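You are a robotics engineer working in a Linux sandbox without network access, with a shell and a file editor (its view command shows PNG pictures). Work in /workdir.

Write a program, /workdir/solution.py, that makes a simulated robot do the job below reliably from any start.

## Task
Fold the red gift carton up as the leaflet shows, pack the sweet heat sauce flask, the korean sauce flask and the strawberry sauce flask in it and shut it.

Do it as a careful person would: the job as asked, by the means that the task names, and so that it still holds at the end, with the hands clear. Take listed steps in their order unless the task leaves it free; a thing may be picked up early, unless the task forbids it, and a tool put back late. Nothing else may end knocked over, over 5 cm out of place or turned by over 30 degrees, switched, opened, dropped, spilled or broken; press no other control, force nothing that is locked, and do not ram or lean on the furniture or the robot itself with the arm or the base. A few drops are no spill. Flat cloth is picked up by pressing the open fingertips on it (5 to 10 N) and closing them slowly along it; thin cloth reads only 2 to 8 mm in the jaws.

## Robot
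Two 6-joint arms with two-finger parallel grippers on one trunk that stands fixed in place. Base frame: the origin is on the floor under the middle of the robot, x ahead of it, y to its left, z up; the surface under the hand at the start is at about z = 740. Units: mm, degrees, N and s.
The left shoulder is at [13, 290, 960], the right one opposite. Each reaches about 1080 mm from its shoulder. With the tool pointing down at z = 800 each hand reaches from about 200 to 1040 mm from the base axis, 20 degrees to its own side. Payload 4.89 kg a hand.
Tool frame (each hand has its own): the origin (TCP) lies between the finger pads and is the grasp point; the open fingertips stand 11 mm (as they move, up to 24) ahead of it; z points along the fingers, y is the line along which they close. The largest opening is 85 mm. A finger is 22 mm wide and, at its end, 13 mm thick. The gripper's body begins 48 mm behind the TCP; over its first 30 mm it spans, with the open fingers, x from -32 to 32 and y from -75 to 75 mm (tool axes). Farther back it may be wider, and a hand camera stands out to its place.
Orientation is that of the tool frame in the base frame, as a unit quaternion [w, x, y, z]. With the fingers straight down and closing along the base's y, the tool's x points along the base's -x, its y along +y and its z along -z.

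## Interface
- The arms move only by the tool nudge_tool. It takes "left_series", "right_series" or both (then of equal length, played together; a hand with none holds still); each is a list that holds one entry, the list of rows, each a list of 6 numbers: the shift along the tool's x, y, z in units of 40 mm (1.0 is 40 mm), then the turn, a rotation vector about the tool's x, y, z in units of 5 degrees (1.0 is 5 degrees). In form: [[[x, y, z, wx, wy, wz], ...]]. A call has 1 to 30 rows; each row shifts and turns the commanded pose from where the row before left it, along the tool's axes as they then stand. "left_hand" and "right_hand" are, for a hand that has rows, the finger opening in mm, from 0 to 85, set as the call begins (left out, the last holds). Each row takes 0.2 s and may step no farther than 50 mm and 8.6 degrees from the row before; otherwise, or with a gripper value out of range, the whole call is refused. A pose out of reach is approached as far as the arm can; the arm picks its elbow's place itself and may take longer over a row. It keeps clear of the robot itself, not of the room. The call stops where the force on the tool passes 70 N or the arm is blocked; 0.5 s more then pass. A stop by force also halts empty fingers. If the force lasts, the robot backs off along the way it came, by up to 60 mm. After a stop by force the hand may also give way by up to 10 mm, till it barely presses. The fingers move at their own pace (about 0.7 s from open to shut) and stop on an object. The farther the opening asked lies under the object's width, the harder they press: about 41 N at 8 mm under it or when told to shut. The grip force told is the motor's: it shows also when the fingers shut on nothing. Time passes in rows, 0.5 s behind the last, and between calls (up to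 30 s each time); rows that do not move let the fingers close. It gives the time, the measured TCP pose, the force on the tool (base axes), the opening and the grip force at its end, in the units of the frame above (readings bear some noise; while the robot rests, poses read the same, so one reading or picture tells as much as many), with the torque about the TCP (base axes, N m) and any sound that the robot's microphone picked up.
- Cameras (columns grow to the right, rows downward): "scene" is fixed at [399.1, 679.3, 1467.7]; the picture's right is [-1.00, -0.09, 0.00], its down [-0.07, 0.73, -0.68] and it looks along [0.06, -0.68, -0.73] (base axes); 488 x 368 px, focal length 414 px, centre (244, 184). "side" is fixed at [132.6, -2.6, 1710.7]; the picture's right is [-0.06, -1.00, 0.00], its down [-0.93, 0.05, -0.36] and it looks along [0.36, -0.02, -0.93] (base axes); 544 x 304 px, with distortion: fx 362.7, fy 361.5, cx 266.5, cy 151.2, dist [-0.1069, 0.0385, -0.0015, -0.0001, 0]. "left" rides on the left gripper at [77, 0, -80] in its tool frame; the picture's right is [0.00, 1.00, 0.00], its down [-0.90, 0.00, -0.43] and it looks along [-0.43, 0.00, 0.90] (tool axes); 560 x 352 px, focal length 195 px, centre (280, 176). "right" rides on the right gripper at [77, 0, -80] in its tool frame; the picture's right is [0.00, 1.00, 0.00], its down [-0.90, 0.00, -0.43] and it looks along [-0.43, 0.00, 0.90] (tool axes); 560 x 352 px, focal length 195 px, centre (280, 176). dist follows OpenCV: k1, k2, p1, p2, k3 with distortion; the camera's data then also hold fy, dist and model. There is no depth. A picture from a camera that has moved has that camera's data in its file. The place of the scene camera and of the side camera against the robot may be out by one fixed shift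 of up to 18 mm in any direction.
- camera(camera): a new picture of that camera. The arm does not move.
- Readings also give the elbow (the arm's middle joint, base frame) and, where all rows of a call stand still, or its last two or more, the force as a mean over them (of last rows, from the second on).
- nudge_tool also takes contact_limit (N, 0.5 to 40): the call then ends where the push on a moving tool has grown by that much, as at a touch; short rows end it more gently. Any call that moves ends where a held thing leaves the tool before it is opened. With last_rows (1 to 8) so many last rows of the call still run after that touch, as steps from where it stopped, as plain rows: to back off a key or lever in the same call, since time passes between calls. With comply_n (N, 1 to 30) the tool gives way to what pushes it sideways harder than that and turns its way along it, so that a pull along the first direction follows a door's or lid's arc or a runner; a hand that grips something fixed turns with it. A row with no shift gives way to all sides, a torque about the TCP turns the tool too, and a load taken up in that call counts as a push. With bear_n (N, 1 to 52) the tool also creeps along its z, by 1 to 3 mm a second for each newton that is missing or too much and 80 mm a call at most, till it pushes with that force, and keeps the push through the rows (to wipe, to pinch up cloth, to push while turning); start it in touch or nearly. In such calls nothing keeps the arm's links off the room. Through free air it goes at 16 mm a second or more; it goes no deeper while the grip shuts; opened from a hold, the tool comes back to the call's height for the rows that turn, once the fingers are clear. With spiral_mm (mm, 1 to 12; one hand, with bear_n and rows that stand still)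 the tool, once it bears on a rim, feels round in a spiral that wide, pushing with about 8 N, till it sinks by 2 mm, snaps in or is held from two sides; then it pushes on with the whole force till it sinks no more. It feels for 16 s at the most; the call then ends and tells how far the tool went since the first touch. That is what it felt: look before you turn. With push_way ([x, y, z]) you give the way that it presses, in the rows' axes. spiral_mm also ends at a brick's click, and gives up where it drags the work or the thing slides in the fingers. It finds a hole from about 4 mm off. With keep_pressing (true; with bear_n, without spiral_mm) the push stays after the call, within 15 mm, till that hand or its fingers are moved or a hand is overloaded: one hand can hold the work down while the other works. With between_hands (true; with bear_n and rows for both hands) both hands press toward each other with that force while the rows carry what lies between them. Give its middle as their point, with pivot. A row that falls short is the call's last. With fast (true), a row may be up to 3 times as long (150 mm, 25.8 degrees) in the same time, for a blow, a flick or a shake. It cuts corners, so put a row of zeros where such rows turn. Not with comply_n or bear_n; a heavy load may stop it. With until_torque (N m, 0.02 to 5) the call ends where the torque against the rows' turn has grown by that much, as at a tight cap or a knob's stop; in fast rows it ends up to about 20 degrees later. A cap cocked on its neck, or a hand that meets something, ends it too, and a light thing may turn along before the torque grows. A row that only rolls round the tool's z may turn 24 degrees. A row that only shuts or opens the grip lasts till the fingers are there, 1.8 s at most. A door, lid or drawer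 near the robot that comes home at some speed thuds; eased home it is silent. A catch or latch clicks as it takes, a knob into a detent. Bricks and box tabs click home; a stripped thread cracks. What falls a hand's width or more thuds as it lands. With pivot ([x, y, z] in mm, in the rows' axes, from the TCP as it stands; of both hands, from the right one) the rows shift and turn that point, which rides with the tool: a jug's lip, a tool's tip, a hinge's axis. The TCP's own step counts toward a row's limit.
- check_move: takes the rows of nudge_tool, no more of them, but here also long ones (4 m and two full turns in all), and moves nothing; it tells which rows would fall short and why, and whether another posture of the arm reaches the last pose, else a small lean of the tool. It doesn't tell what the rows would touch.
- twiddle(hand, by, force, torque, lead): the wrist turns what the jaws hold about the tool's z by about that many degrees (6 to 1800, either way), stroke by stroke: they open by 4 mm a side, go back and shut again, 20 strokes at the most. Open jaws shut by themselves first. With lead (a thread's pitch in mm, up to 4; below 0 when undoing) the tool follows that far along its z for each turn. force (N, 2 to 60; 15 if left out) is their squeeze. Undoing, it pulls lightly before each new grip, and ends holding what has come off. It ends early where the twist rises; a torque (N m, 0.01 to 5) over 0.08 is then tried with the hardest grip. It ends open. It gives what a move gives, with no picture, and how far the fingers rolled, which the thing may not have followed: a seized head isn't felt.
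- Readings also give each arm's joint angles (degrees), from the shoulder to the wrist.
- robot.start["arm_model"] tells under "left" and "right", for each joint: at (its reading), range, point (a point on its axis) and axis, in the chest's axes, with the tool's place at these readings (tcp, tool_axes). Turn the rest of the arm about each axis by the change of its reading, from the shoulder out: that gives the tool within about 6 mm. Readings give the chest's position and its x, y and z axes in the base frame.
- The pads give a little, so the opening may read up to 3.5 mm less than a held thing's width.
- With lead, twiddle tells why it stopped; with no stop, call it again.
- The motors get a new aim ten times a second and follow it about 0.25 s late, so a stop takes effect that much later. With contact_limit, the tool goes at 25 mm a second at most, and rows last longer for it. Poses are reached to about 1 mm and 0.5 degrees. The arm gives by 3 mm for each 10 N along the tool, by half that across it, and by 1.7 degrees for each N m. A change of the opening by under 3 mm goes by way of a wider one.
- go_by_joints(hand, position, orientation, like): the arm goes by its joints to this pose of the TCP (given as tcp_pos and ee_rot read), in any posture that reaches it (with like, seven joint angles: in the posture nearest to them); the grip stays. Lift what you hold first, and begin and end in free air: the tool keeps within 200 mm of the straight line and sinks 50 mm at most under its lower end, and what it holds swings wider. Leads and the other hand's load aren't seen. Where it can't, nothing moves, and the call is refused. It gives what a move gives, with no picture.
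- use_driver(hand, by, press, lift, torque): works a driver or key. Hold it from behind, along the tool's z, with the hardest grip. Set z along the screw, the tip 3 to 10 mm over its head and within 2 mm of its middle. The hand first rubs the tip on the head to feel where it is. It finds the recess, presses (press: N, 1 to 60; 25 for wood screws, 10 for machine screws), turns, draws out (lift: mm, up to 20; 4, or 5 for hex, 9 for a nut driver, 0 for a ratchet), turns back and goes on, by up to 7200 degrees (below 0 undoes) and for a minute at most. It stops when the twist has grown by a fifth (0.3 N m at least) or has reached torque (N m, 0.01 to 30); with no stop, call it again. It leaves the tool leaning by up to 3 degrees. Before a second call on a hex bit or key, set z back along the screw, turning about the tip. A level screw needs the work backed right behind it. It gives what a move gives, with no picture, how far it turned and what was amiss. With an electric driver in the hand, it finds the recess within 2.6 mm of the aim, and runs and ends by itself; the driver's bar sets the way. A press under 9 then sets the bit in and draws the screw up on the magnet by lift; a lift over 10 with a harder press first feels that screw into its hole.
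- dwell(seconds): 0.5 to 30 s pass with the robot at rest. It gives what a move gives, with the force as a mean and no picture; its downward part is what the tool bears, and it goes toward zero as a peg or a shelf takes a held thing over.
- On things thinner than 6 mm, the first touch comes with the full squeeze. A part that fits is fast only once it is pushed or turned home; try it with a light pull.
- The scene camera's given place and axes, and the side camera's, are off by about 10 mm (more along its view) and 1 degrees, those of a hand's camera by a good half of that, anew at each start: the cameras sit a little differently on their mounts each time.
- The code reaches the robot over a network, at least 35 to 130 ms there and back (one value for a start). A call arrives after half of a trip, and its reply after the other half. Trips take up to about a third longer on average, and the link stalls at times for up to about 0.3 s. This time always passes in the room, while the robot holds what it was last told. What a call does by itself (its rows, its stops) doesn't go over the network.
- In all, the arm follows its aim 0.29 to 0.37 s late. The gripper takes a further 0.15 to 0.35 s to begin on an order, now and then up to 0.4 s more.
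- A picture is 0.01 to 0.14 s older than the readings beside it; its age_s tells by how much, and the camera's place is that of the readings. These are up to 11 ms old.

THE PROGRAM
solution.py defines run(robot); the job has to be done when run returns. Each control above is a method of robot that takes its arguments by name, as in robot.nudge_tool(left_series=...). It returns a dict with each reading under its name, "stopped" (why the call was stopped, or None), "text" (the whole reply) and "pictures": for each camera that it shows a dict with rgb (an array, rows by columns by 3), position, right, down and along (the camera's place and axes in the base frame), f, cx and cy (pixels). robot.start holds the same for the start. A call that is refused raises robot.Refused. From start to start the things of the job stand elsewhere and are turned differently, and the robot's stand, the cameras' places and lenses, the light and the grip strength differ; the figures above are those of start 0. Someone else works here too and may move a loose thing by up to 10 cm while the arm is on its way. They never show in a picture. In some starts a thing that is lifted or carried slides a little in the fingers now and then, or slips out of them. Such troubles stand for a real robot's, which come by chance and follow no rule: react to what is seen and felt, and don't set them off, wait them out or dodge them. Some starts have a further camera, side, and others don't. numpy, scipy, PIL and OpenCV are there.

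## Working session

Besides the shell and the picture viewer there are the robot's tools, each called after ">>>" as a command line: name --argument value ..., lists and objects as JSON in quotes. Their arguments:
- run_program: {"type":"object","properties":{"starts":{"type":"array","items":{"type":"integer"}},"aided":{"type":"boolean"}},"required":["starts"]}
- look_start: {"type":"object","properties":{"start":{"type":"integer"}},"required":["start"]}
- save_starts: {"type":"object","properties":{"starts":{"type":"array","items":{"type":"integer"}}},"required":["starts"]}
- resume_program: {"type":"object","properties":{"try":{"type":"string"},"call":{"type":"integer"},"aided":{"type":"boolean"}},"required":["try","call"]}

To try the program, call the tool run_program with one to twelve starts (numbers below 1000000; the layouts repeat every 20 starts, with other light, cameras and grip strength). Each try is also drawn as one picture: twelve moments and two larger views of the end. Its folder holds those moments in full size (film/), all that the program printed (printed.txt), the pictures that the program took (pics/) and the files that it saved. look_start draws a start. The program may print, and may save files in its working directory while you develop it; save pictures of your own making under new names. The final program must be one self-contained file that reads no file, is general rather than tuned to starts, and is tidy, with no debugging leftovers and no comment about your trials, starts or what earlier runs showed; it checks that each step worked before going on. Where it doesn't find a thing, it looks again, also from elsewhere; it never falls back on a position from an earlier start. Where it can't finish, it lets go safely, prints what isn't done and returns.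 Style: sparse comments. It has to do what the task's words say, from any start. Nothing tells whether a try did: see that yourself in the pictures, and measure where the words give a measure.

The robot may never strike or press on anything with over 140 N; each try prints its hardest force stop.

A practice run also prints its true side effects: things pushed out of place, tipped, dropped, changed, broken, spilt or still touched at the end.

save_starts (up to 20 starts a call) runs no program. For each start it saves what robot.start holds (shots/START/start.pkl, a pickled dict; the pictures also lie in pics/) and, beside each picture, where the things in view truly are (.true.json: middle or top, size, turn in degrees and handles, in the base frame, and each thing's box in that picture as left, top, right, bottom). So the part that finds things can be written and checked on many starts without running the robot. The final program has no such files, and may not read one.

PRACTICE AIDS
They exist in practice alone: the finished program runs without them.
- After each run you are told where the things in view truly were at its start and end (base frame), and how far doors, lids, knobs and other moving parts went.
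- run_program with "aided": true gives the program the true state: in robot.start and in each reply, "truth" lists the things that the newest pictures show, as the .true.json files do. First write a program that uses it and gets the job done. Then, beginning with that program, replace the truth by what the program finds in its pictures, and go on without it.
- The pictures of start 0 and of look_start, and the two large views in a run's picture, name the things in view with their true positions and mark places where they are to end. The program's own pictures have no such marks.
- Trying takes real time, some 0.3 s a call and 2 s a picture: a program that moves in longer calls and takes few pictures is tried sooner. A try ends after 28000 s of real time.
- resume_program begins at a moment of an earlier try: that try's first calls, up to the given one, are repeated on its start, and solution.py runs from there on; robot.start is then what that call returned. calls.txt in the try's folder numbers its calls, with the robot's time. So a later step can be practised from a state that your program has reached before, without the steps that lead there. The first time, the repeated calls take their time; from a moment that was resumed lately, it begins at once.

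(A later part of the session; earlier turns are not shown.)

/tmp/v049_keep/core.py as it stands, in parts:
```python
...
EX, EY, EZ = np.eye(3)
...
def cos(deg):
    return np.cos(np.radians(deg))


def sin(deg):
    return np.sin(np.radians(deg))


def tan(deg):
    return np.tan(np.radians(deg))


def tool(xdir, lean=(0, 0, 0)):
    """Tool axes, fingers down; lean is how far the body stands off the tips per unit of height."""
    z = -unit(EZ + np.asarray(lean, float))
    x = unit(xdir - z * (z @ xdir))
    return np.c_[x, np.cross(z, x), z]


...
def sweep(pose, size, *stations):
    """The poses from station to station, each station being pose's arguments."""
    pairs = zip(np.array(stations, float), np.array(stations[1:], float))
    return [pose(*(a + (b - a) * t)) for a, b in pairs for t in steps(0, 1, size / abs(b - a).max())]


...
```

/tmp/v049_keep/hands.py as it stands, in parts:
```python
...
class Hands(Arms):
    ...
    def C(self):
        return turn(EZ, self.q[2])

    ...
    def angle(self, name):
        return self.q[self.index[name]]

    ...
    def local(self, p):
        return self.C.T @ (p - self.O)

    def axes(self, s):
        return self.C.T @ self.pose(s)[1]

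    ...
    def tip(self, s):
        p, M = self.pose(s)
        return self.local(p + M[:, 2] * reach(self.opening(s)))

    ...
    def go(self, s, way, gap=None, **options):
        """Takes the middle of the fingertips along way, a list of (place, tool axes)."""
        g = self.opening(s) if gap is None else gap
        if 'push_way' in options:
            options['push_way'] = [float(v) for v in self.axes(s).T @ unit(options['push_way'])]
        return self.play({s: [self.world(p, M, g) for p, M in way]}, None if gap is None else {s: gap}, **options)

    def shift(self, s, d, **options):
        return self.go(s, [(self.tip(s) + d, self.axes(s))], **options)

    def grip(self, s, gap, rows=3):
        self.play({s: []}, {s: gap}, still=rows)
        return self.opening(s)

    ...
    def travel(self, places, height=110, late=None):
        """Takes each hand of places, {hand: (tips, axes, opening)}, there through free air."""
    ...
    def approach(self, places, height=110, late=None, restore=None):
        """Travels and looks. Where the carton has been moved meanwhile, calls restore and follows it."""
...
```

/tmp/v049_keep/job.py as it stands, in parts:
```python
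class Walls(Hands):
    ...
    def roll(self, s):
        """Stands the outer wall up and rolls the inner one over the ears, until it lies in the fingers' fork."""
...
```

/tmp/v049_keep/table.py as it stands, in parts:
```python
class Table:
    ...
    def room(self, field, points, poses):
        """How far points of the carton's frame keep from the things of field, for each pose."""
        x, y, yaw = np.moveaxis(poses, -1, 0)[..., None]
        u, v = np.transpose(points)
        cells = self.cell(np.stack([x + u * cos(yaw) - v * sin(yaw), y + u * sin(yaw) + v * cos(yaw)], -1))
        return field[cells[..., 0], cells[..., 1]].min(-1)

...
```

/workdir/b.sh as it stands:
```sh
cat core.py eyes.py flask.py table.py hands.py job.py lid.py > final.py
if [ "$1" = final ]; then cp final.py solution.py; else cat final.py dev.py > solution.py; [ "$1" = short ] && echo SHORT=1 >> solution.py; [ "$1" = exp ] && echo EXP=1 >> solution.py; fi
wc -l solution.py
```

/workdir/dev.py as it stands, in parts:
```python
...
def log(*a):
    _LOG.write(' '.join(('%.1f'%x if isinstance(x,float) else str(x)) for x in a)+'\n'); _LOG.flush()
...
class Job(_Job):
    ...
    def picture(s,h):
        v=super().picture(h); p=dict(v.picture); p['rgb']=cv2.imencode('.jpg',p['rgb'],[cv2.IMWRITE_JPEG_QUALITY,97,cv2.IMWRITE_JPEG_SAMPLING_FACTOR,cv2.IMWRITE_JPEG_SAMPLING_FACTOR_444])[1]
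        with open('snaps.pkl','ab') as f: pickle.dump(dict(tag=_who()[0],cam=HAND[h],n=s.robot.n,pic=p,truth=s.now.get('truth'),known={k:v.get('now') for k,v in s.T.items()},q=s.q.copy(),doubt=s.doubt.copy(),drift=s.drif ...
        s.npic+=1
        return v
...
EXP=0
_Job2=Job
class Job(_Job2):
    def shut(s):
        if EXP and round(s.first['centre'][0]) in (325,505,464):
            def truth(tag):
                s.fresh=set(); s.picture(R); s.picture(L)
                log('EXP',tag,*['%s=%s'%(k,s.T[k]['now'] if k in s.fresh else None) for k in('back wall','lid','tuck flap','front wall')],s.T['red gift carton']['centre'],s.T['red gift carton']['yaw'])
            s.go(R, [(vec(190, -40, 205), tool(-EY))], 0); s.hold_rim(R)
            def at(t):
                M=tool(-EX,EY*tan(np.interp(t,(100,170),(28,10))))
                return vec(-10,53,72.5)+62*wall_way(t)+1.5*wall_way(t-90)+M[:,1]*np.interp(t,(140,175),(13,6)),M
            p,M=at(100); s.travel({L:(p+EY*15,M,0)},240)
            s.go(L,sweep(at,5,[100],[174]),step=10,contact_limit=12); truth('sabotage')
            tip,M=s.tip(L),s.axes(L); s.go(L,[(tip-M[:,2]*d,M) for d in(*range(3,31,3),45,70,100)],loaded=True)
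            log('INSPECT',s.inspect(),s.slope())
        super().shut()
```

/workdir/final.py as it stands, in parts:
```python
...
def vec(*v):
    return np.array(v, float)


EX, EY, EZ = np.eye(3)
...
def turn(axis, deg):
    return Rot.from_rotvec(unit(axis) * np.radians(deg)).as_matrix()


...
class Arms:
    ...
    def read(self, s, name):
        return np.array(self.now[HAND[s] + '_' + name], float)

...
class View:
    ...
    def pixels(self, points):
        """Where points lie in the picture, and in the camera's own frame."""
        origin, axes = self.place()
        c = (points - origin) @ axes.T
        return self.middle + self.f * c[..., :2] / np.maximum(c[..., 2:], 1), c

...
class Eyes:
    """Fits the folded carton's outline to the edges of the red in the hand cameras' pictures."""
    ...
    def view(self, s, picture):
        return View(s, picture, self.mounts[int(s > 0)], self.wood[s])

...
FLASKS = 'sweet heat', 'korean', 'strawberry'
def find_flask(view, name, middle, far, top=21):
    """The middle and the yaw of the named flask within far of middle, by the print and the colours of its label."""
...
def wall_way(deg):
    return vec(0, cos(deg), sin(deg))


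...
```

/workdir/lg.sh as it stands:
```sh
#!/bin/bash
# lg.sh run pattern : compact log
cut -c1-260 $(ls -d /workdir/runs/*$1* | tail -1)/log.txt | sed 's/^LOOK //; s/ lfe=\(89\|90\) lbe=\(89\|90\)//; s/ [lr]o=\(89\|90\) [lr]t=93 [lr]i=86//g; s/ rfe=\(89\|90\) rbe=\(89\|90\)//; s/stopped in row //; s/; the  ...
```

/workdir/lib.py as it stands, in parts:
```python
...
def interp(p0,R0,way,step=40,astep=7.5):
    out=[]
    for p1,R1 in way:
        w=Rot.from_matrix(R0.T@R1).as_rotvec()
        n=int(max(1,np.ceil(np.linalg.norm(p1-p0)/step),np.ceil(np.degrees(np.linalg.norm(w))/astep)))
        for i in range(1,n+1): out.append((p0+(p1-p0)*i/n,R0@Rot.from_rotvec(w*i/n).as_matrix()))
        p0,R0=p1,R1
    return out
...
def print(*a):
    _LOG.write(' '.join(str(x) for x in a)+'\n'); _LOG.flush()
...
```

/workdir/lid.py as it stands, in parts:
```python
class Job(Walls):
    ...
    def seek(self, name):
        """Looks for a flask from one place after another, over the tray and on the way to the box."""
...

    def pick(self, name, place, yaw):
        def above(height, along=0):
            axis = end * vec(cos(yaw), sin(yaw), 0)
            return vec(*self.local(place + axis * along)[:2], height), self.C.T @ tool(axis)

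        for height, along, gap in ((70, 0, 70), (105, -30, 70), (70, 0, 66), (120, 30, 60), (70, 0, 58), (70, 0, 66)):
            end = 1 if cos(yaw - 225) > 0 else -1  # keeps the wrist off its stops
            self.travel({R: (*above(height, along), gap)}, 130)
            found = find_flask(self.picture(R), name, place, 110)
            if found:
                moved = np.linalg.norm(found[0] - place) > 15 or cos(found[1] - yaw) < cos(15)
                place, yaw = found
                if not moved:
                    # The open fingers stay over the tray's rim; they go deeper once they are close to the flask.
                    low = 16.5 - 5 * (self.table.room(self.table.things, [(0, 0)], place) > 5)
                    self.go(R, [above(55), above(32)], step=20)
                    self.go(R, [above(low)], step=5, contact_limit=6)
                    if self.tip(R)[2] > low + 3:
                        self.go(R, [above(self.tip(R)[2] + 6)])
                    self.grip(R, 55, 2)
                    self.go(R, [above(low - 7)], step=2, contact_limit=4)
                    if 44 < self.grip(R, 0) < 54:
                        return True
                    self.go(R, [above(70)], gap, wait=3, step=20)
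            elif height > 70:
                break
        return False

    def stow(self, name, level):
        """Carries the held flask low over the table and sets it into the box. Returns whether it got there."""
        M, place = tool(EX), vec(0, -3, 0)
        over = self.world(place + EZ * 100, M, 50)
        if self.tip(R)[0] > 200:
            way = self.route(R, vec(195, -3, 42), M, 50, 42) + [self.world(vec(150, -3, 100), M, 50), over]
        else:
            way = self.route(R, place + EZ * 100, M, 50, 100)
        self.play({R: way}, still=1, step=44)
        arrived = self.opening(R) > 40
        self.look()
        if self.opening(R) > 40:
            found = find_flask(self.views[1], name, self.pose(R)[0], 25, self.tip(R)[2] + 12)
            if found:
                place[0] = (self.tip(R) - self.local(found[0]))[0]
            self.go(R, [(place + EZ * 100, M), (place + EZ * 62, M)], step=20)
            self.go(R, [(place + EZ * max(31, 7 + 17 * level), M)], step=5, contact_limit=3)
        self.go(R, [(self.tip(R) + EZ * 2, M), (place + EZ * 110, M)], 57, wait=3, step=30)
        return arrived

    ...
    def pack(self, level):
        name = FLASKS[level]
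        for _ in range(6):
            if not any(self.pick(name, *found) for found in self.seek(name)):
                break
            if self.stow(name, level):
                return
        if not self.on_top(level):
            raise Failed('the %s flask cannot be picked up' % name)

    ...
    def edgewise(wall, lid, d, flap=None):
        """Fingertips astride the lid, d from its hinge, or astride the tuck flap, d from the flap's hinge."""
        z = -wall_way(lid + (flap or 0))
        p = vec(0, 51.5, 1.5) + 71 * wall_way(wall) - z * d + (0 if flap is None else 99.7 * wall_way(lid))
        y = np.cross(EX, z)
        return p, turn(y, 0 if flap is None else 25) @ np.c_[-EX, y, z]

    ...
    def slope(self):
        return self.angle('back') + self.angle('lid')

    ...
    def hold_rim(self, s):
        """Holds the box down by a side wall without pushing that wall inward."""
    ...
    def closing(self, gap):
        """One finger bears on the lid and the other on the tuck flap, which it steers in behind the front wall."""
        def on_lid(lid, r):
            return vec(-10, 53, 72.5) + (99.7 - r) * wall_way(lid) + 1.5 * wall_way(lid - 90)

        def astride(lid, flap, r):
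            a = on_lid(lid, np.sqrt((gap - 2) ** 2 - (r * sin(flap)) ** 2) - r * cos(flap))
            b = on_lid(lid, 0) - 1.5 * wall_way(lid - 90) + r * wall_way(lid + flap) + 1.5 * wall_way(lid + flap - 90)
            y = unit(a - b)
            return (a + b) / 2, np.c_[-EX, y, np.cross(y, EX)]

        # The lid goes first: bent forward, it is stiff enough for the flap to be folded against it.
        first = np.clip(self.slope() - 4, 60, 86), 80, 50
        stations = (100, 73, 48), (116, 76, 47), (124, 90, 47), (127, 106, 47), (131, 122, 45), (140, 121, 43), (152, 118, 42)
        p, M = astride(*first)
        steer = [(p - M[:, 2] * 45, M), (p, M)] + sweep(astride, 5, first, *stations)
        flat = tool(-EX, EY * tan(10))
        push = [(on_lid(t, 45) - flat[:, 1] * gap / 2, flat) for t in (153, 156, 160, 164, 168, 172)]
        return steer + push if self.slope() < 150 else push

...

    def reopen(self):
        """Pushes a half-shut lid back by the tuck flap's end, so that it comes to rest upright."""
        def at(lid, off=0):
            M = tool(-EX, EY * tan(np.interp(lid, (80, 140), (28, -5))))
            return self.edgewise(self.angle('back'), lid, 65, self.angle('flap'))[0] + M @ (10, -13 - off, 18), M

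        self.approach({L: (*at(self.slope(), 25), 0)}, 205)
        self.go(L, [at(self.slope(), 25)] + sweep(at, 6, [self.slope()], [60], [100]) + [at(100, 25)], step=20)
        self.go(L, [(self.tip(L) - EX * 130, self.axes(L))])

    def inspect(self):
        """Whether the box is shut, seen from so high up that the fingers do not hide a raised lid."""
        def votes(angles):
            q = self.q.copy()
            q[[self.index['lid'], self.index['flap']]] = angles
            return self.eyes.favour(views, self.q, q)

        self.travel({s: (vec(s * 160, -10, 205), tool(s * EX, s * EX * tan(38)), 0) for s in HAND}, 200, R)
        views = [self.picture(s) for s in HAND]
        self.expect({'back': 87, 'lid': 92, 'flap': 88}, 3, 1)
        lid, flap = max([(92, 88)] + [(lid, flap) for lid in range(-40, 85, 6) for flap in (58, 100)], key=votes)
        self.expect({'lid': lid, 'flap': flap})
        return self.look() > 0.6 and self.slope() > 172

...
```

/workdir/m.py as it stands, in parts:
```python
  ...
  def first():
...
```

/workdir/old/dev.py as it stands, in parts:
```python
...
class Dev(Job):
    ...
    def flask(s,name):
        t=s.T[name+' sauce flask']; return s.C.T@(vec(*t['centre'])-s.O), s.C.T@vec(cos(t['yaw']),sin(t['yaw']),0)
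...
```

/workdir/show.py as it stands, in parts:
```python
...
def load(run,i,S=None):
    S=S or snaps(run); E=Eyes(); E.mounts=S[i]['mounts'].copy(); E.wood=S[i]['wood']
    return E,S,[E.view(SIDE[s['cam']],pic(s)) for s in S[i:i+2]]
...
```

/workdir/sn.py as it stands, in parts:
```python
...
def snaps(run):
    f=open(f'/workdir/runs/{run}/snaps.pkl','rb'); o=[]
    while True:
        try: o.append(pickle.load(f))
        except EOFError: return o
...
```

```bash
cd /workdir && for r in 053_start361 053_start364 053_start379 052_start341 052_start344 052_start352 052_start359; do echo $r; ./lg.sh $r | sed -n '/^EXP/,$p' | grep "^inspect\|^reopen\|^close\|reopen:1280\|reopen:12.. go l" | cut -c1-150 | sed 's/moved.*|//' | head -8; done; sed -n 1,60p eyes.py
```

```text
053_start361
inspect:1295 p108 t681 0.91 [533.5 237.5 -91. ]  fr=86 ba=91 li=40 fl=57 lw=88(93) rw=95
reopen:1279 p112 t696 0.88 [534.8 237.6 -90.8]  fr=85 ba=91 li=39 fl=57 lw=88(93) rw=96
 reopen:1280 go l [-11.4 -69. 188.3] F [-0.5 -0. -0.3] g 0.0 other [1.5 -1.4 24.1]
 reopen:1281 go l [-140.5 -68.7 189.2] F [-0.3 -0.3 0. ] g 0.0 other [2.6 -1.3 25.1]
inspect:1295 p116 t707 0.95 [534.2 238.3 -90.8]  fr=86 ba=84 li=9 fl=58 lw=90(90) rw=96
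close:1265 p120 t716 0.93 [534.5 239.1 -90.8]  fr=86 ba=85 li=7 fl=57 lw=91 rw=97
inspect:1295 p124 t744 0.97 [532.7 238.2 -90.2]  fr=87 ba=90 li=94 fl=88 lw=91 lo=89 lt=93(88) li=86(91) rw=97
053_start364
inspect:1295 p108 t717 0.89 [528.9 233.6 -86.1]  fr=86 ba=91 li=35 fl=56 lw=93 rw=91
reopen:1279 p112 t734 0.88 [529.3 233.6 -86.2]  fr=85 ba=90 li=35 fl=56 lw=94 rw=90
 reopen:1280 go l [-9.7 -68.4 191.6] F [-0.5 -0.2 0.2] g 0.0 other [0.5 -1. 23.5]
 reopen:1281 go l [-139.9 -69.2 193.1] F [0.2 -0.5 -0.5] g 0.0 other [1. -1.7 24.1]
inspect:1295 p116 t745 0.94 [529.2 234. -85.9]  fr=86 ba=84 li=9 fl=57 lw=96(90) rw=92
close:1265 p120 t755 0.92 [529.9 234.2 -86.2]  fr=85 ba=84 li=9 fl=55 lw=98(94) rw=93
inspect:1295 p124 t780 0.96 [529.4 233.9 -86. ]  fr=87 ba=90 li=97 fl=88 lw=98(94) lo=89 lt=93(89) li=86(91) rw=93 ro=88 rt
053_start379
inspect:1295 p104 t672 0.86 [531.4 236.2 -88.8]  fr=87 ba=91 li=36 fl=54 lw=92 rw=93
reopen:1279 p108 t690 0.91 [532.9 237.1 -88.7]  fr=85 ba=91 li=36 fl=54 lw=92 rw=92
 reopen:1280 go l [-9.1 -68.3 190.4] F [-0.7 0.2 0.7] g 0.0 other [1.2 0.1 26.3]
 reopen:1281 go l [-140.4 -66.9 191.7] F [0. 0.7 0.5] g 0.0 other [0.9 -0.7 26.4]
inspect:1295 p112 t701 0.94 [532.1 237.4 -88.5]  fr=87 ba=84 li=13 fl=59 lw=93 rw=95
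close:1265 p116 t711 0.92 [533.1 238.4 -88.9]  fr=87 ba=85 li=11 fl=58 lw=93 rw=95
inspect:1295 p120 t734 0.98 [531.7 237.9 -88.8]  fr=89 ba=91 li=84 fl=88 lw=93 lo=89 lt=93(89) li=86(90) rw=95
052_start341
inspect:1294 p111 t708 0.88 [532.4 236.1 -89.1]  fr=86 ba=91 li=42 fl=56 lw=89(96) rw=89(95)
reopen:1267 p115 t725 0.84 [533.8 237.2 -89. ]  fr=84 ba=91 li=41 fl=56 lw=89(96) rw=89(95)
 reopen:1268 go l [-8.3 -67. 189.9] F [0.2 1. 0. ] g 0.2 other [1.1 -1.1 25.5]
inspect:1294 p119 t753 0.68 [533.8 238.6 -89.2]  fr=86 ba=84 li=91 fl=88(63) lfe=89 lbe=88 lw=89(96) lo=89 lt=93(89) li=
inspect:1294 p125 t782 0.67 [534.2 238.9 -89.3]  fr=86 ba=83 li=91 fl=88(68) lfe=89 lbe=88 lw=89 lo=89 lt=93(89) li=86(90
inspect:1294 p131 t810 0.71 [534.3 239.1 -89.2]  fr=87 ba=82 li=7 fl=55(72) lfe=89 lbe=88 lw=88 lo=89 lt=93(89) li=86(90
052_start344
inspect:1294 p111 t706 0.87 [535.1 234. -87.1]  fr=86 ba=91 li=42 fl=55 lw=89(95) rw=89(94)
reopen:1267 p115 t723 0.88 [536.1 235.4 -86.9]  fr=84 ba=91 li=41 fl=55 lw=89(95) rw=89(94)
 reopen:1268 go l [-11.5 -67.7 190.7] F [0.5 -0.1 0.2] g 0.0 other [1.5 -0.7 25. ]
inspect:1294 p119 t753 0.93 [535.4 235.3 -87. ]  fr=87 ba=84 li=-4 fl=67 lw=89(94) lo=89 lt=93(89) li=86(90) rw=89(94)
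inspect:1294 p125 t793 0.92 [535.5 235.8 -86.9]  fr=87 ba=91 li=70 fl=95 lfe=89 lbe=88 lw=89(94) lo=89 lt=93(88) li=86(91) 
inspect:1294 p131 t821 0.95 [535.2 236.6 -86.8]  fr=87 ba=90 li=77 fl=89 lfe=89 lbe=88 lw=89(94) lo=89 lt=93(88) li=86(91) 
052_start352
inspect:1294 p115 t725 0.91 [527.4 236.8 -90.9]  fr=85 ba=91 li=42 fl=53 lfe=89 lbe=88 lw=89(94) rw=89(94)
reopen:1267 p119 t742 0.89 [528.9 236.9 -90.7]  fr=83 ba=92 li=41 fl=52 lfe=89 lbe=88 lw=89(94) rw=89(94)
 reopen:1268 go l [-8.2 -66.3 195. ] F [-0.1 -0.4 -0.3] g 0.0 other [2.8 0.4 23.6]
inspect:1294 p123 t772 0.68 [527.8 236.6 -90.9]  fr=85 ba=83 li=5 fl=60(71) lfe=89 lbe=88 lw=89(94) lo=89 lt=93(89) li=86
inspect:1294 p129 t811 0.91 [527.7 236.8 -90.7]  fr=85 ba=91 li=69 fl=92 lfe=89 lbe=88 lw=89(94) lo=89 lt=93(88) li=86(92
reopen:1267 p133 t828 0.87 [528.9 237.5 -91.4]  fr=84 ba=92 li=68 fl=92(102) lfe=89 lbe=88 lw=89(94) rw=89(94)
 reopen:1268 go l [-8.9 -70.1 151.2] F [-0.6 -0.4 -0.3] g 0.0 other [1.2 2. 26.2]
inspect:1294 p137 t861 0.97 [529.8 237.3 -92.3]  fr=88 ba=91 li=78 fl=89 lfe=89 lbe=88 lw=89(94) lo=89 lt=93(88) li=86(92
052_start359
inspect:1294 p111 t684 0.91 [536.5 234.1 -88.1]  fr=86 ba=91 li=39 fl=57 lw=89(94) lo=89 lt=93(89) li=86(91) rw=89(94)
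reopen:1267 p115 t700 0.93 [536.8 234.4 -88.3]  fr=85 ba=91 li=38 fl=57 lw=89(94) rw=89(94)
 reopen:1268 go l [-6.4 -68.2 189.3] F [0.3 -0. 0.8] g 0.1 other [1. 0.6 25.3]
inspect:1294 p119 t730 0.68 [537. 235.6 -87.6]  fr=86 ba=83 li=92 fl=88(70) lfe=89 lbe=88 lw=89(94) lo=89 lt=93(88) li=86(
inspect:1294 p125 t758 0.74 [536.9 235.9 -87.3]  fr=86 ba=83 li=6 fl=53(74) lfe=89 lbe=88 lw=89(94) lo=89 lt=93(88) li=86(9
inspect:1294 p131 t797 0.92 [537. 237. -87.4]  fr=86 ba=91 li=67 fl=96 lfe=88 lbe=88 lw=89(94) lo=90 lt=93(87) li=86(93) 


def arc(x, y, r, a, b):
    return [(x + r * cos(t), y + r * sin(t)) for t in np.linspace(a, b, 7)]


def whole(half):
    return half + [(-x, y) for x, y in half[::-1]]


def blank():
    """The flat carton's panels: name, parent, a point of the crease, the way the panel runs from it, outline."""
    panels = [('floor', None, (0, 0), (0, 1), whole([(83.3, -51.5), (83.3, 51.5)])),
              ('front', 'floor', (0, -51.5), (0, -1), whole(arc(0, -122.5, 11, 90, 0) + [(80, -122.5), (80, -51.5)])),
              ('back', 'floor', (0, 51.5), (0, 1), whole([(80, 51.5), (80, 122.5)])),
              ('lid', 'back', (0, 122.5), (0, 1), whole([(72, 122.5), (72, 222.2)])),
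              ('flap', 'lid', (0, 222.2), (0, 1), whole([(66.5, 222.2)] + arc(46.5, 267, 20, 0, 90)))]
    ear = [(80, 54), (127, 54), (127, 105), (101, 120.5), (80, 120.5)]
    wing = [(72, 124), (85, 128), (100, 137), (115, 149.5), (134, 168), (134, 193), (72, 215)]
    for s, side in HAND.items():
        for name, parent, x, outline in (
                ('front ear', 'front', 80, [(u, -v) for u, v in ear]), ('back ear', 'back', 80, ear), ('wing', 'lid', 72, wing),
                ('outer', 'floor', 83.3, [(83.3, -52.5), (154.1, -52.5), (154.1, 52.5), (83.3, 52.5)]),
                ('top', side + ' outer', 154.1, [(154.1, -49), (161.1, -49), (161.1, 49), (154.1, 49)]),
                ('inner', side + ' top', 161.1, [(161.1, -48.7), (229.5, -46), (229.5, 46), (161.1, 48.7)])):
            panels.append((side + ' ' + name, parent, (s * x, 0), (s, 0), [(s * u, v) for u, v in outline]))
    return panels


class Shape:
    """The carton's state is x, y, yaw and then the angle of each crease."""

    def __init__(self):
        names, parents, points, ways, outlines = zip(*blank())
        self.index = {name: k + 2 for k, name in enumerate(names) if k}
        self.parents = [name and names.index(name) for name in parents]
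        self.points = np.c_[points, np.full(len(names), 1.5)]
        self.hinges = np.cross(np.c_[ways, np.zeros(len(names))], EZ)
        self.carries = np.eye(len(names))
        rim = []
        for k, outline in enumerate(outlines):
            if k:
                self.carries[k] += self.carries[self.parents[k]]
            corners = np.c_[outline, np.full(len(outline), 1.5)]
            ahead = np.roll(corners, -1, 0)
            sense = np.sign(np.cross(corners, ahead)[:, 2].sum())
            for a, b in zip(corners, ahead):
                n = max(1, round(np.linalg.norm(b - a) / 5))
                rim += [np.r_[a + (b - a) * i / n, unit(b - a), sense * np.cross(unit(b - a), EZ), k, i] for i in range(n)]
        rim = np.array(rim)
        self.rim, self.along, self.out = rim[:, :3], rim[:, 3:6], rim[:, 6:9]
        self.panel, self.straight = rim[:, 9].astype(int), rim[:, 10] > 0

    def fold(self, q):
        """Each panel's turn and shift from the flat blank to the base frame."""
        turns = Rot.from_rotvec(self.hinges * np.radians(q[2:, None])).as_matrix()
        A, b = [turn(EZ, q[2])], [vec(q[0], q[1], TABLE)]
        for k, j in list(enumerate(self.parents))[1:]:
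            b.append(b[j] + A[j] @ (self.points[k] - turns[k] @ self.points[k]))
            A.append(A[j] @ turns[k])
```

```bash
cd /workdir && cat show.py; python3 - <<'E'
import pickle,cv2,numpy as np
exec(open('/workdir/final.py').read())
f=open('/workdir/runs/053_start375/snaps.pkl','rb'); S=[]
while True:
    try: S.append(pickle.load(f))
    except EOFError: break
ims=[]
for i in (75,76):
    s=S[i]; p=dict(s['pic']); p['rgb']=cv2.imdecode(p['rgb'],1)
    e=Eyes(); e.mounts=s['mounts']; e.wood=s['wood']; v=e.view(1,p)
    found=find_flask(v,'sweet heat',vec(590,-138),60); print(found)
    place,yaw=found
    for z in (12.5,):
        x,y=np.meshgrid(np.arange(-80,80,.25),np.arange(90,-60,-.25))
        P=vec(*place[:2],740+z)+np.stack([x,y,0*x],-1)@turn(EZ,yaw).T
        uv,c=v.pixels(P); im=cv2.remap(p['rgb'],uv[...,0].astype('f4'),uv[...,1].astype('f4'),cv2.INTER_CUBIC)
        for t in range(-60,61,10): cv2.line(im,(int((t+80)*4),352),(int((t+80)*4),368),(0,255,0),1)
        for t in range(-30,31,10): cv2.line(im,(312,int((90-t)*4)),(328,int((90-t)*4)),(0,255,0),1)
        ims.append(im)
raw=[cv2.resize(cv2.imdecode(S[i]['pic']['rgb'],1),(640,402)) for i in (75,76)]
cv2.imwrite('/workdir/v/a.png',np.vstack([np.hstack(ims),np.hstack(raw)])[...,::-1])
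print([t for t in S[75]['truth'] if 'sweet' in t['name']])
E
```

```text
from vt import *
def load(run,i,S=None):
    S=S or snaps(run); E=Eyes(); E.mounts=S[i]['mounts'].copy(); E.wood=S[i]['wood']
    return E,S,[E.view(SIDE[s['cam']],pic(s)) for s in S[i:i+2]]
if __name__=='__main__':
    ims=[];lab=[]
    for a in sys.argv[1:]:
        run,_,I=a.partition(':'); run=glob.glob('runs/*'+run.replace('_','_start'))[-1][5:]; S=snaps(run)
        for i in I.split(','):
            i=int(i); E,S,V=load(run,i,S); j=min(i+2-(S[i]['cam']=='right'),len(S)-1)
            ims.append(draw(E,V[0],S[i]['q'],k=1.5)); lab.append('%s %d %s'%(run,i,S[i]['tag']))
    mont(ims,'v/a.png',2,1,lab)
(array([ 591.08543638, -137.92220942,  761.        ]), np.float64(171.5))
(array([ 591.08543638, -137.92220942,  761.        ]), np.float64(171.5))
[{'name': 'sweet heat sauce flask', 'centre': [590.0, -138.0, 752.0], 'size': [98.0, 50.0, 17.0], 'yaw': 171.0, 'tilt': 0, 'foot_top_z': [744.0, 761.0]}]
```

View /workdir/v/a.png

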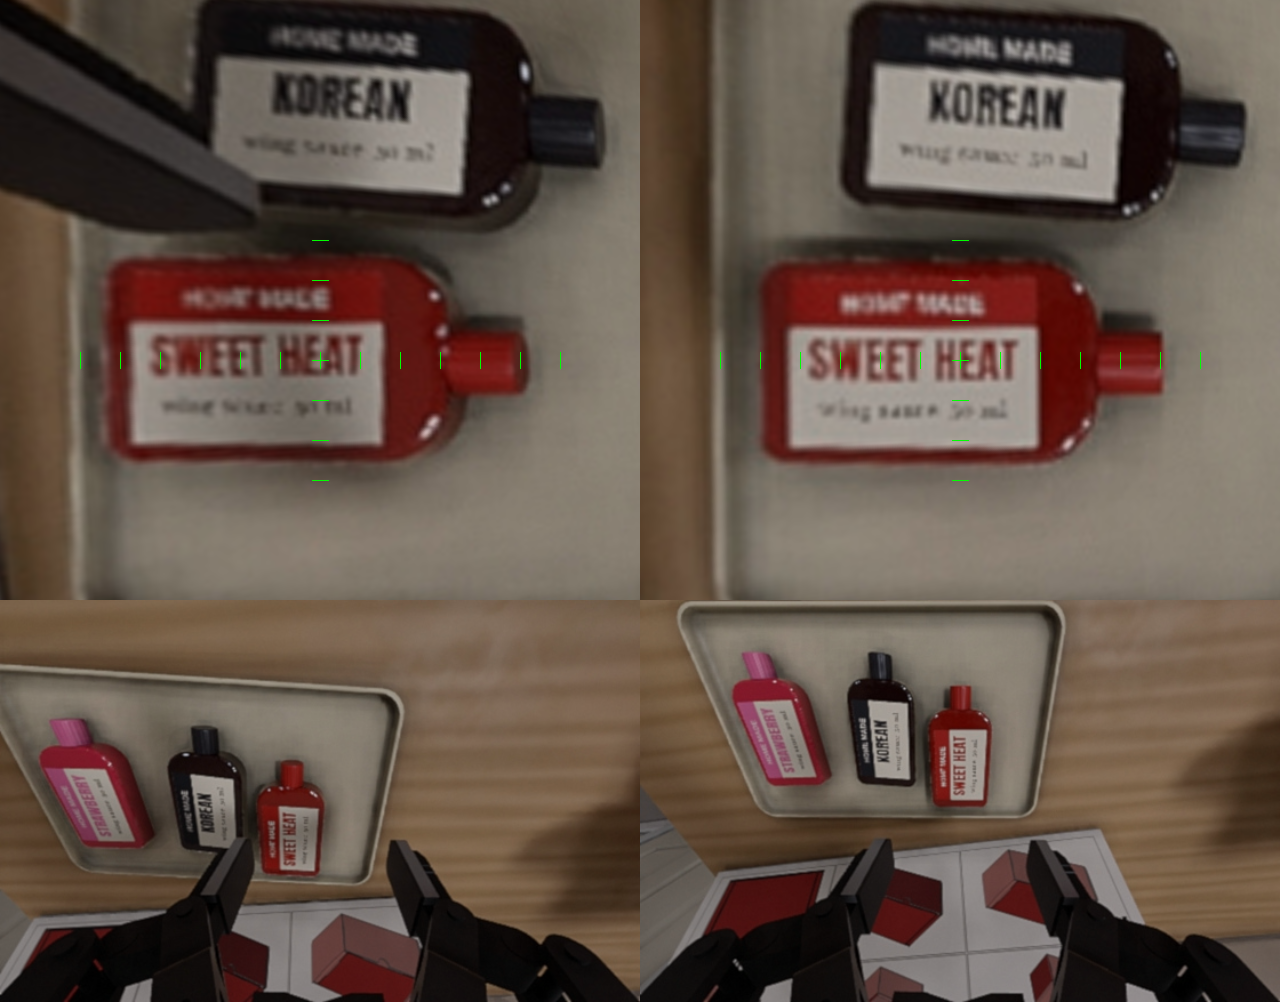

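```bash
cd /workdir && mkdir -p old/v053 && cp core.py eyes.py flask.py table.py hands.py job.py lid.py dev.py old/v053/ && python3 - <<'E'
import pickle,numpy as np
from scipy.spatial.transform import Rotation as Rot
np.set_printoptions(precision=2,suppress=True)
f=open('/workdir/runs/053_start367/snaps.pkl','rb'); S=[]
while True:
    try: S.append(pickle.load(f))
    except EOFError: break
print(S[5]['now'].keys())
k=0
for s in S[::2]:
    for h in('left','right'):
        n=s['now']; F=np.array(n[h+'_force'])
        if np.linalg.norm(F)>20 and n[h+'_finger_gap']<2 and k<8:
            M=Rot.from_quat(np.roll(n[h+'_ee_rot'],-1)).as_matrix(); k+=1
            print(s['tag'],h,F,np.array(n[h+'_ft_torque']),'expected',np.cross(M[:,2]*0.024,F))
E
python3 - <<'E'
import re
s=open('/workdir/lid.py').read()
old=s[s.index("    def pick(self"):s.index("    def stow(self")]
new='''    def draw_clear(self, cap, M):
        """Draws a flask away, by its cap, from the thing that a finger has come down on. Returns by how much."""
        self.shift(R, -EZ * 3, still=2, loaded=True)
        twist = self.C.T @ self.read(R, 'ft_torque')
        aside = M[:, 1] * np.sign(np.cross(twist, EZ) @ M[:, 1]) * 22
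        self.shift(R, EZ * 25, step=15)
        self.go(R, [(cap + EZ * 36, M)], 26, still=3)
        self.go(R, [(cap + EZ * 22, M), (cap, M)], step=5, contact_limit=6)
        start = self.tip(R)
        if self.grip(R, 0) > 8:
            self.shift(R, aside + EZ, step=5, contact_limit=4)
        self.shift(R, EZ * 60, gap=26, wait=4, step=20)
        return self.C @ (self.tip(R) - start) * (1, 1, 0)

    def pick(self, name, place, yaw):
        def above(height, along=0):
            axis = end * vec(cos(yaw), sin(yaw), 0)
            return vec(*self.local(place + axis * along)[:2], height), self.C.T @ tool(axis)

        for height, along, gap in ((70, 0, 70), (105, -30, 70), (70, 0, 66), (120, 30, 60), (70, 0, 58), (70, 0, 66)):
            end = 1 if cos(yaw - 225) > 0 else -1  # keeps the wrist off its stops
            self.travel({R: (*above(height, along), gap)}, 130)
            found = find_flask(self.picture(R), name, place, 110)
            if found:
                moved = np.linalg.norm(found[0] - place) > 15 or cos(found[1] - yaw) < cos(15)
                place, yaw = found
                if moved:
                    continue
                # The open fingers stay over the tray's rim; they go deeper once they are close to the flask.
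                low = 16.5 - 5 * (self.table.room(self.table.things, [(0, 0)], place) > 5)
                self.go(R, [above(55), above(32)], step=20)
                self.go(R, [above(low)], step=5, contact_limit=6)
                if self.tip(R)[2] > low + 2.5:
                    place = place + self.draw_clear(*above(low - 9, 48 * end))
                    continue
                self.grip(R, 55, 2)
                self.go(R, [above(low - 7)], step=2, contact_limit=4)
                if 44 < self.grip(R, 0) < 54:
                    return True
                self.go(R, [above(70)], gap, wait=3, step=20)
            elif height > 70:
                break
        return False

'''
s=s.replace(old,new)
s=s.replace("for t in (153, 156, 160, 164, 168, 172)]\n        return steer + push if","for t in (153, 157, 161, 165, 169, 172)]\n        return steer + push[1:] if")
old=s[s.index("    def reopen(self"):s.index("    def inspect(self")]
new='''    def reopen(self):
        """Pushes a half-shut lid back by the tuck flap's end, so that it comes to rest upright."""
        def at(lid, off=0):
            M = tool(-EY, EY * tan(np.clip(168 - lid - self.angle('flap'), -40, 35)))
            return self.edgewise(self.angle('back'), lid, 65, self.angle('flap'))[0] + M @ (11 + off, 25, 18), M

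        self.approach({L: (*at(self.slope(), 25), 0)}, 225)
        self.go(L, [at(self.slope(), 25)] + sweep(at, 6, [self.slope()], [55], [100]) + [at(100, 25)], step=20)
        self.go(L, [(self.tip(L) - EX * 130, self.axes(L))])

'''
s=s.replace(old,new)
s=s.replace("""        for _ in range(6):
            self.hold_rim(R)
            if 108 < self.slope() < 150:""","""        for _ in range(11):
            self.hold_rim(R)
            if 100 < self.slope() < 150:""")
open('/workdir/lid.py','w').write(s)
E
grep -h "pick:110[0-9] go r" runs/053_start3{61,62,64,67,70,78,79}/log.txt | awk '{print $1,$4,$5,$6,$7}' | grep 1105 | tr '\n' ';'
```

```text
dict_keys(['stopped', 'time', 'left_tcp_pos', 'left_ee_rot', 'left_force', 'left_ft_torque', 'left_finger_gap', 'left_grip_force', 'left_joint angles', 'left_elbow', 'right_tcp_pos', 'right_ee_rot', 'right_force', 'right_ft_torque', 'right_finger_gap', 'right_grip_force', 'right_joint angles', 'right_elbow', 'chest position', 'chest axes', "left joints allow a turn about the tool's z of", "right joints allow a turn about the tool's z of", 'taken'])
outer_wall:960 right [-3.5 -5.6 37.5] [-0.07  0.2   0.  ] expected [0.11 0.07 0.02]
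outer_wall:966 right [-2.9 -4.8 36.6] [-0.07  0.17  0.01] expected [0.12 0.06 0.02]
outer_wall:960 left [-1.9  2.7 38.4] [ 0.02  0.17 -0.05] expected [-0.16  0.03 -0.01]
outer_wall:966 left [-2.7  2.5 38.6] [ 0.01  0.2  -0.04] expected [-0.17  0.05 -0.01]
roll:981 left [-2.   2.6 38.8] [ 0.03  0.16 -0.06] expected [-0.16  0.03 -0.01]
flap:1241 left [-0.7  0.8 27. ] [-0.35 -0.01 -0.05] expected [-0.22  0.03 -0.01]
hold_rim:1226 left [-0.7  0.8 26.8] [-0.35  0.07 -0.06] expected [-0.22  0.03 -0.01]
close:1265 right [-1.2 -4.9 25.2] [0.25 0.04 0.04] expected [0.12 0.01 0.01]
pick:1105 [350.7 -74.7 16.3] F;pick:1105 [ 320.8 -150.3 15.7];pick:1105 [ 291.3 -233.7 16.6];pick:1105 [ 490.4 -146.5 17.;pick:1105 [487. -64.3 16.6] F;pick:1105 [483. 24. 17.] F;pick:1105 [387.4 6.3 13.3] F;pick:1105 [ 349.3 -195.5 19.7];pick:1105 [ 429.8 -200. 16.5];pick:1105 [ 509.5 -210.7 16.3];pick:1105 [442.7 -23.9 16.3] F;pick:1105 [391. -85.2 16.1] F;pick:1105 [ 335.7 -154.3 17.1];pick:1105 [ 430.8 -173.2 16.5];pick:1105 [ 485.4 -115.3 17.3];pick:1105 [543.7 -59.5 17. ];pick:1105 [460.3 -54.8 16. ];pick:1105 [419.7 18.3 16.4] F;pick:1105 [378.5 79.3 17. ];pick:1105 [349.3 109.6 17.3] F;pick:1105 [351.7 27.9 17. ];pick:1105 [354.9 -58.8 15.1] F;
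```

```bash
cd /workdir && grep -l "349.3 -195.5" runs/053*/log.txt; ./lg.sh 053_start362 | grep -n "" | sed -n '/seek:/,/raise_lid/p' | cut -c1-150 | sed -n '28,62p'; python3 - <<'E'
s=open('/workdir/lid.py').read()
old=s[s.index("                if self.tip(R)[2] > low + 2.5:"):s.index("            elif height > 70:")]
new='''                if self.tip(R)[2] < low + 2.5:
                    self.grip(R, 55, 2)
                    self.go(R, [above(low - 7)], step=2, contact_limit=4)
                if self.tip(R)[2] > low + 1:
                    place = place + self.draw_clear(*above(low - 9, 48 * end))
                elif 44 < self.grip(R, 0) < 54:
                    return True
                else:
                    self.go(R, [above(70)], gap, wait=3, step=20)
'''
s=s.replace(old,new)
open('/workdir/lid.py','w').write(s)
E
```

```text
runs/053_start364/log.txt
286: stow:1132 go r [0.5 -4.5 62.5] F [0.4 0.2 -0.3] g 50.7
287: stow:1133 go r [1. -3.8 31.7] F [1.3 -1.3 0.4] g 50.7
288: stow:1134 go r [-0.2 -3.3 109.1] F [0.2 0.6 -0.2] g 57.3
289: seek:1084 travel r [367.3 -45.7 189.9] F [0.4 0.4 0.3] g 85.2
290:FLASK strawberry seek:1085 (array([559.3, -250.4]), 276) ([558.0, -250.0, 752.0], -84.0, 0)
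291: pick:1096 travel r [486.8 23.3 72.7] F [0.5 -0.7 0.9] g 70.6
292:FLASK strawberry pick:1097 (array([558.7, -248.2]), 276) ([558.0, -250.0, 752.0], -84.0, 0)
293: pick:1104 go r [483.1 24. 31.9] F [-0.1 -0.1 0.3] g 70.6
294: pick:1105 go r [483. 24. 17.] F [0.2 -0. 0.2] g 70.6
295: pick:1108 grip r [483. 23.9 13.2] F [0.1 -0.1 0. ] g 55.1
296: pick:1109 go r [484.1 24.4 9.1] F [0.5 0.4 -0.1] g 55.1
297: pick:1110 grip r [484.2 24.5 8.2] F [0.1 -0.1 -0. ] g 50.2
298: STOP 9 (right hand): the held thing left the tool
299: stow:1125 play r [3.6 -2.8 96.9] F [-0.4 1. -0.6] g 0.1
300:stow:1127 p84 t539 0.87 [532.9 234.6 -89.1] moved 4 err [1.4 -0.1] -0.1 | fr=85 ba=84 li=-39
301: stow:1134 go r [0.2 -2.9 110.2] F [-0.8 0. -0.3] g 57.2
302: seek:1084 travel r [360.4 -54.3 189.1] F [-0.5 -0.1 -0.2] g 85.0
303:FLASK strawberry seek:1085 (array([551. , -152.5]), 276) ([547.0, -153.0, 759.0], -92.0, 13)
304: pick:1096 travel r [388. 12.8 70.5] F [-0.3 -0.6 0.1] g 70.0
305:FLASK strawberry pick:1097 (array([545.3, -152.9]), 266) ([547.0, -153.0, 759.0], -92.0, 13)
306: pick:1104 go r [388.6 6. 30.8] F [-0.2 -0.3 -0.6] g 70.0
307: pick:1105 go r [387.4 6.3 13.3] F [0.3 -0.6 2.6] g 70.2
308: pick:1108 grip r [387.7 8.2 13.1] F [0.7 1.2 8.1] g 56.8
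309: pick:1109 go r [387.6 8.9 13.2] F [-0.5 -0.7 2.3] g 55.6
310: pick:1110 grip r [387.7 8.5 13.7] F [-0.6 1.1 5.3] g 49.9
311: stow:1125 play r [-1.2 -1.6 101.8] F [-0.1 0.7 0. ] g 49.9
312:stow:1127 p88 t561 0.80 [533.1 234.8 -89.2] moved 0 err [1.2 0.] -0.2 | fr=85 ba=84 li=-39(-43)
313:FLASK strawberry stow:1129 None ([532.0, 236.0, 848.0], -90.0, 12)
314: stow:1132 go r [0.7 -3. 61.8] F [-0.2 0.4 -0.9] g 49.9
315: stow:1133 go r [0.4 -2.9 50.3] F [-0.9 0.1 -0.6] g 49.9
316: stow:1134 go r [1.6 -3.4 110.1] F [0.1 0.4 -0.1] g 57.2
317: raise_lid:1172 approach l [-84.5 148.7 192.1] F [0.4 0.4 -0.4] g 70.1
```

```bash
cd /workdir && ./lg.sh 053_start364 | grep -n "" | sed -n '/seek:/,/raise_lid/p' | cut -c1-150 | sed -n '1,26p'; python3 - <<'E'
s=open('/workdir/lid.py').read()
old=s[s.index("                if self.tip(R)[2] < low + 2.5:"):s.index("            elif height > 70:")]
new='''                if self.tip(R)[2] > low + 3:
                    place = place + self.draw_clear(*above(low - 9, 48 * end))
                    continue
                self.grip(R, 55, 2)
                self.go(R, [above(low - 7)], step=2, contact_limit=4)
                if 44 < self.grip(R, 0) < 54:
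                    return True
                self.go(R, [above(70)], gap, wait=3, step=20)
'''
s=s.replace(old,new)
open('/workdir/lid.py','w').write(s)
E
```

```text
295: seek:1084 travel r [363.4 -132.4 190.8] F [-0.9 0. -0.6] g 84.8
296:FLASK sweet heat seek:1085 (array([336. , -121.2]), 182) ([334.0, -119.0, 752.0], -178.0, 0)
297: pick:1096 travel r [347.3 -197. 69.6] F [-0.5 -0.4 -0.8] g 69.8
298:FLASK sweet heat pick:1097 (array([336.1, -121. ]), 182) ([334.0, -119.0, 752.0], -178.0, 0)
299: pick:1104 go r [349.5 -196.3 32.3] F [-0.2 -0.5 -0.1] g 69.8
300: pick:1105 go r [349.3 -195.5 19.7] F [-1.2 -0.2 0.6] g 69.8
301: pick:1107 go r [348.6 -196.7 26.2] F [-0. -0.7 -0.1] g 69.8
302: pick:1108 grip r [348.6 -196.7 22.5] F [0.2 -0. -0.3] g 55.0
303: pick:1109 go r [349.4 -195.1 8.6] F [0.3 -0. -0.2] g 55.0
304: pick:1110 grip r [349.4 -195. 7.2] F [0.2 0.1 0.3] g 49.9
305: stow:1125 play r [-4.3 -7.4 98.2] F [0.6 -0.1 -1.1] g 49.9
306:stow:1127 p80 t527 0.84 [522.9 232.7 -88.4] moved 1 err [1.3 0.9] -0.4 | fr=86 ba=83 li=-41
307:FLASK sweet heat stow:1129 (array([516.8, 238.3]), 272) ([516.0, 234.0, 844.0], -89.0, 0)
308: stow:1132 go r [5.5 -2.2 60.2] F [-0.9 0.9 -0.5] g 49.9
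309: stow:1133 go r [-0.8 -1.5 33.9] F [-0. -0.6 -0.5] g 49.9
310: stow:1134 go r [2.4 -1.7 109.2] F [0.1 0.6 0.3] g 57.2
311: seek:1084 travel r [357. -133. 189.6] F [-0.1 0.9 0.2] g 85.3
312:FLASK korean seek:1085 (array([333.8, -203.9]), 174) ([332.0, -201.0, 752.0], 175.0, 0)
313: pick:1096 travel r [435.3 -199.8 69.8] F [0.4 0.2 0.2] g 69.9
314:FLASK korean pick:1097 (array([334.6, -202.7]), 176) ([332.0, -201.0, 752.0], 175.0, 0)
315: pick:1104 go r [428.8 -200.6 33.6] F [-0.7 0. -0.3] g 69.9
316: pick:1105 go r [429.8 -200. 16.5] F [0.9 -0.9 0.2] g 69.9
317: pick:1108 grip r [429.8 -200. 12.9] F [-0.1 -0. -0.3] g 55.1
318: pick:1109 go r [430. -200. 9.8] F [0.5 -0.4 -0.7] g 55.1
319: pick:1110 grip r [430. -200.3 8.8] F [0.1 0. -0.1] g 49.9
320: stow:1125 play r [-1.6 -4. 100.7] F [0.1 0.3 -0.4] g 49.9
```

```bash
cd /workdir && python3 - <<'E'
s=open('/workdir/lid.py').read()
old=s[s.index("                if self.tip(R)[2] > low + 3:"):s.index("            elif height > 70:")]
new='''                if self.tip(R)[2] > low + 3:
                    self.go(R, [above(self.tip(R)[2] + 6)])
                self.grip(R, 55, 2)
                self.go(R, [above(low - 7)], step=2, contact_limit=4)
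                if self.tip(R)[2] > low + 2.5:
                    place = place + self.draw_clear(*above(low - 9, 48 * end))
                elif 44 < self.grip(R, 0) < 54:
                    return True
                else:
                    self.go(R, [above(70)], gap, wait=3, step=20)
'''
s=s.replace(old,new)
open('/workdir/lid.py','w').write(s)
d=open('/workdir/dev.py').read()
d=d[:d.index("_Job2=Job")]+'''_Job2=Job
class Job(_Job2):
    def truth(s,tag):
        s.fresh=set(); s.picture(R); s.picture(L)
        log('EXP',tag,*['%s=%s'%(k,s.T[k]['now'] if k in s.fresh else None) for k in('back wall','lid','tuck flap','front wall')],s.T['red gift carton']['centre'],s.T['red gift carton']['yaw'])
    def draw_clear(s,cap,M):
        d=super().draw_clear(cap,M); log('DREW',d); return d
    def pack(s,level):
        if EXP and level==round(s.first['centre'][0])%2:
            for place,yaw in s.seek(FLASKS[level]): break
            end=1 if cos(yaw-225)>0 else -1; ax=vec(cos(yaw),sin(yaw),0); M=s.C.T@tool(end*ax)
            s.travel({R:(vec(*s.local(place)[:2],90),M,70)},130); v=s.picture(R)
            a=find_flask(v,FLASKS[level],place,110); b=find_flask(v,FLASKS[level+1],place,130)
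            if a and b:
                place,yaw=a; ax=vec(cos(yaw),sin(yaw),0); M=s.C.T@tool(end*ax); d=s.C.T@(b[0]-place)@M[:,1]
                if 60<abs(d)<95:
                    cap=vec(*s.local(place+ax*48)[:2],7.5); log('CROWD',d)
                    s.go(R,[(cap+EZ*36,M)],26,still=3); s.go(R,[(cap+EZ*22,M),(cap,M)],step=5,contact_limit=6); s.grip(R,0)
                    s.shift(R,M[:,1]*np.sign(d)*(abs(d)-56)+EZ,step=5,contact_limit=4); s.shift(R,EZ*60,gap=26,wait=4,step=20)
        super().pack(level)
    def shut(s):
        if EXP:
            s.go(R, [(vec(190, -40, 205), tool(-EY))], 0); s.hold_rim(R)
            def at(t):
                M=tool(-EX,EY*tan(np.interp(t,(100,170),(28,10))))
                return vec(-10,53,72.5)+62*wall_way(t)+1.5*wall_way(t-90)+M[:,1]*np.interp(t,(140,175),(13,6)),M
            p,M=at(100); s.travel({L:(p+EY*15,M,0)},240)
            s.go(L,sweep(at,5,[100],[174]),step=10,contact_limit=12); s.go(L,[],still=20,bear_n=15,push_way=-EZ); s.truth('sabotage')
            tip,M=s.tip(L),s.axes(L); s.go(L,[(tip-M[:,2]*d,M) for d in(*range(3,31,3),45,70,100)],loaded=True)
            log('INSPECT',s.inspect(),s.slope())
        super().shut()
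'''
open('/workdir/dev.py','w').write(d)
E
./b.sh exp; HALF=10 python3 mock.py 18 1 | grep -v "ear\|seat\|tuck\|latch\|roll"; HALF=16 python3 mock.py 7 | tail -12
```

```text
1463 solution.py
start 18
   drag [575. 229. -63.] [544. 250. -86.]
     20 back_wall.bring.bring  tip 0 l@-139,2,24
     47 back_wall.pinch_flap.raise_edge tip -6 l@0,303,18
   drag [544. 250. -86.] [568. 250. -86.]
     97 front_wall.bring.bring tip 0 l@-137,4,24
    118 front_wall.raise_edge  tip -6 r@-29,-139,18
    226 outer_walls.outer_wall.hold_down tip 0 r@35,0,27
    239 outer_walls.outer_wall.raise_edge tip -6 l@-246,0,17
    257 outer_walls.outer_wall.hold_down tip 0 l@-35,0,27
    271 outer_walls.outer_wall.raise_edge tip -6 r@246,0,17
    317 inner_walls.travel     arms 20 knuck-knuck@-35,0,104
    318 inner_walls.hold_down  tip 0 l@-35,0,27
    355 inner_walls.unpress    tip 2 l@-79,15,28
    544 shut.shut.reopen       own 51 lw2-upper@-24,-117,100
    572 shut.shut.close        arms 30 box-box@-10,-25,106
The carton is folded, packed and shut.
  end 576 s 259 calls 112 pictures
start 1
   drag [325. 329. -74.] [456. 234. -60.]
     25 back_wall.bring.bring  tip 0 r@269,142,24
     52 back_wall.pinch_flap.raise_edge tip -6 l@0,303,18
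   drag [456. 234. -60.] [504. 250. -90.]
    107 front_wall.bring.bring tip 0 l@-137,4,24
    128 front_wall.raise_edge  tip -6 r@-29,-139,18
    236 outer_walls.outer_wall.hold_down tip 0 r@35,0,27
    250 outer_walls.outer_wall.raise_edge tip -6 l@-246,0,17
    267 outer_walls.outer_wall.hold_down tip 0 l@-35,0,27
    281 outer_walls.outer_wall.raise_edge tip -6 r@246,0,17
    327 inner_walls.travel     arms 20 knuck-knuck@-35,0,105
    328 inner_walls.hold_down  tip 0 l@-35,0,27
    365 inner_walls.unpress    tip 2 l@-79,15,28
    549 shut.shut.reopen       own 51 lw2-upper@-24,-117,100
    577 shut.shut.close        arms 30 box-box@-9,-25,106
The carton is folded, packed and shut.
  end 581 s 261 calls 112 pictures
    293 inner_walls.seat.approach arms 20 knuck-knuck@-35,0,105
    317 inner_walls.travel     arms 20 knuck-knuck@-35,0,105
    318 inner_walls.hold_down  tip 0 l@-35,0,27
    324 inner_walls.tuck       arms -1 knuck-knuck@62,0,57
    329 inner_walls.latch.bear arms 10 knuck-knuck@79,12,40
    331 inner_walls.bear       tip 1 r@79,15,28  arms 11 knuck-knuck@79,15,28
    334 inner_walls.roll.approach arms 22 knuck-knuck@-35,0,53
    347 inner_walls.tuck       arms 30 knuck-knuck@-62,0,57
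    355 inner_walls.unpress    tip 2 l@-79,15,28
    538 shut.shut.reopen       own 51 lw2-upper@-24,-117,100
The carton is folded, packed and shut.
  end 561 s 256 calls 112 pictures
```

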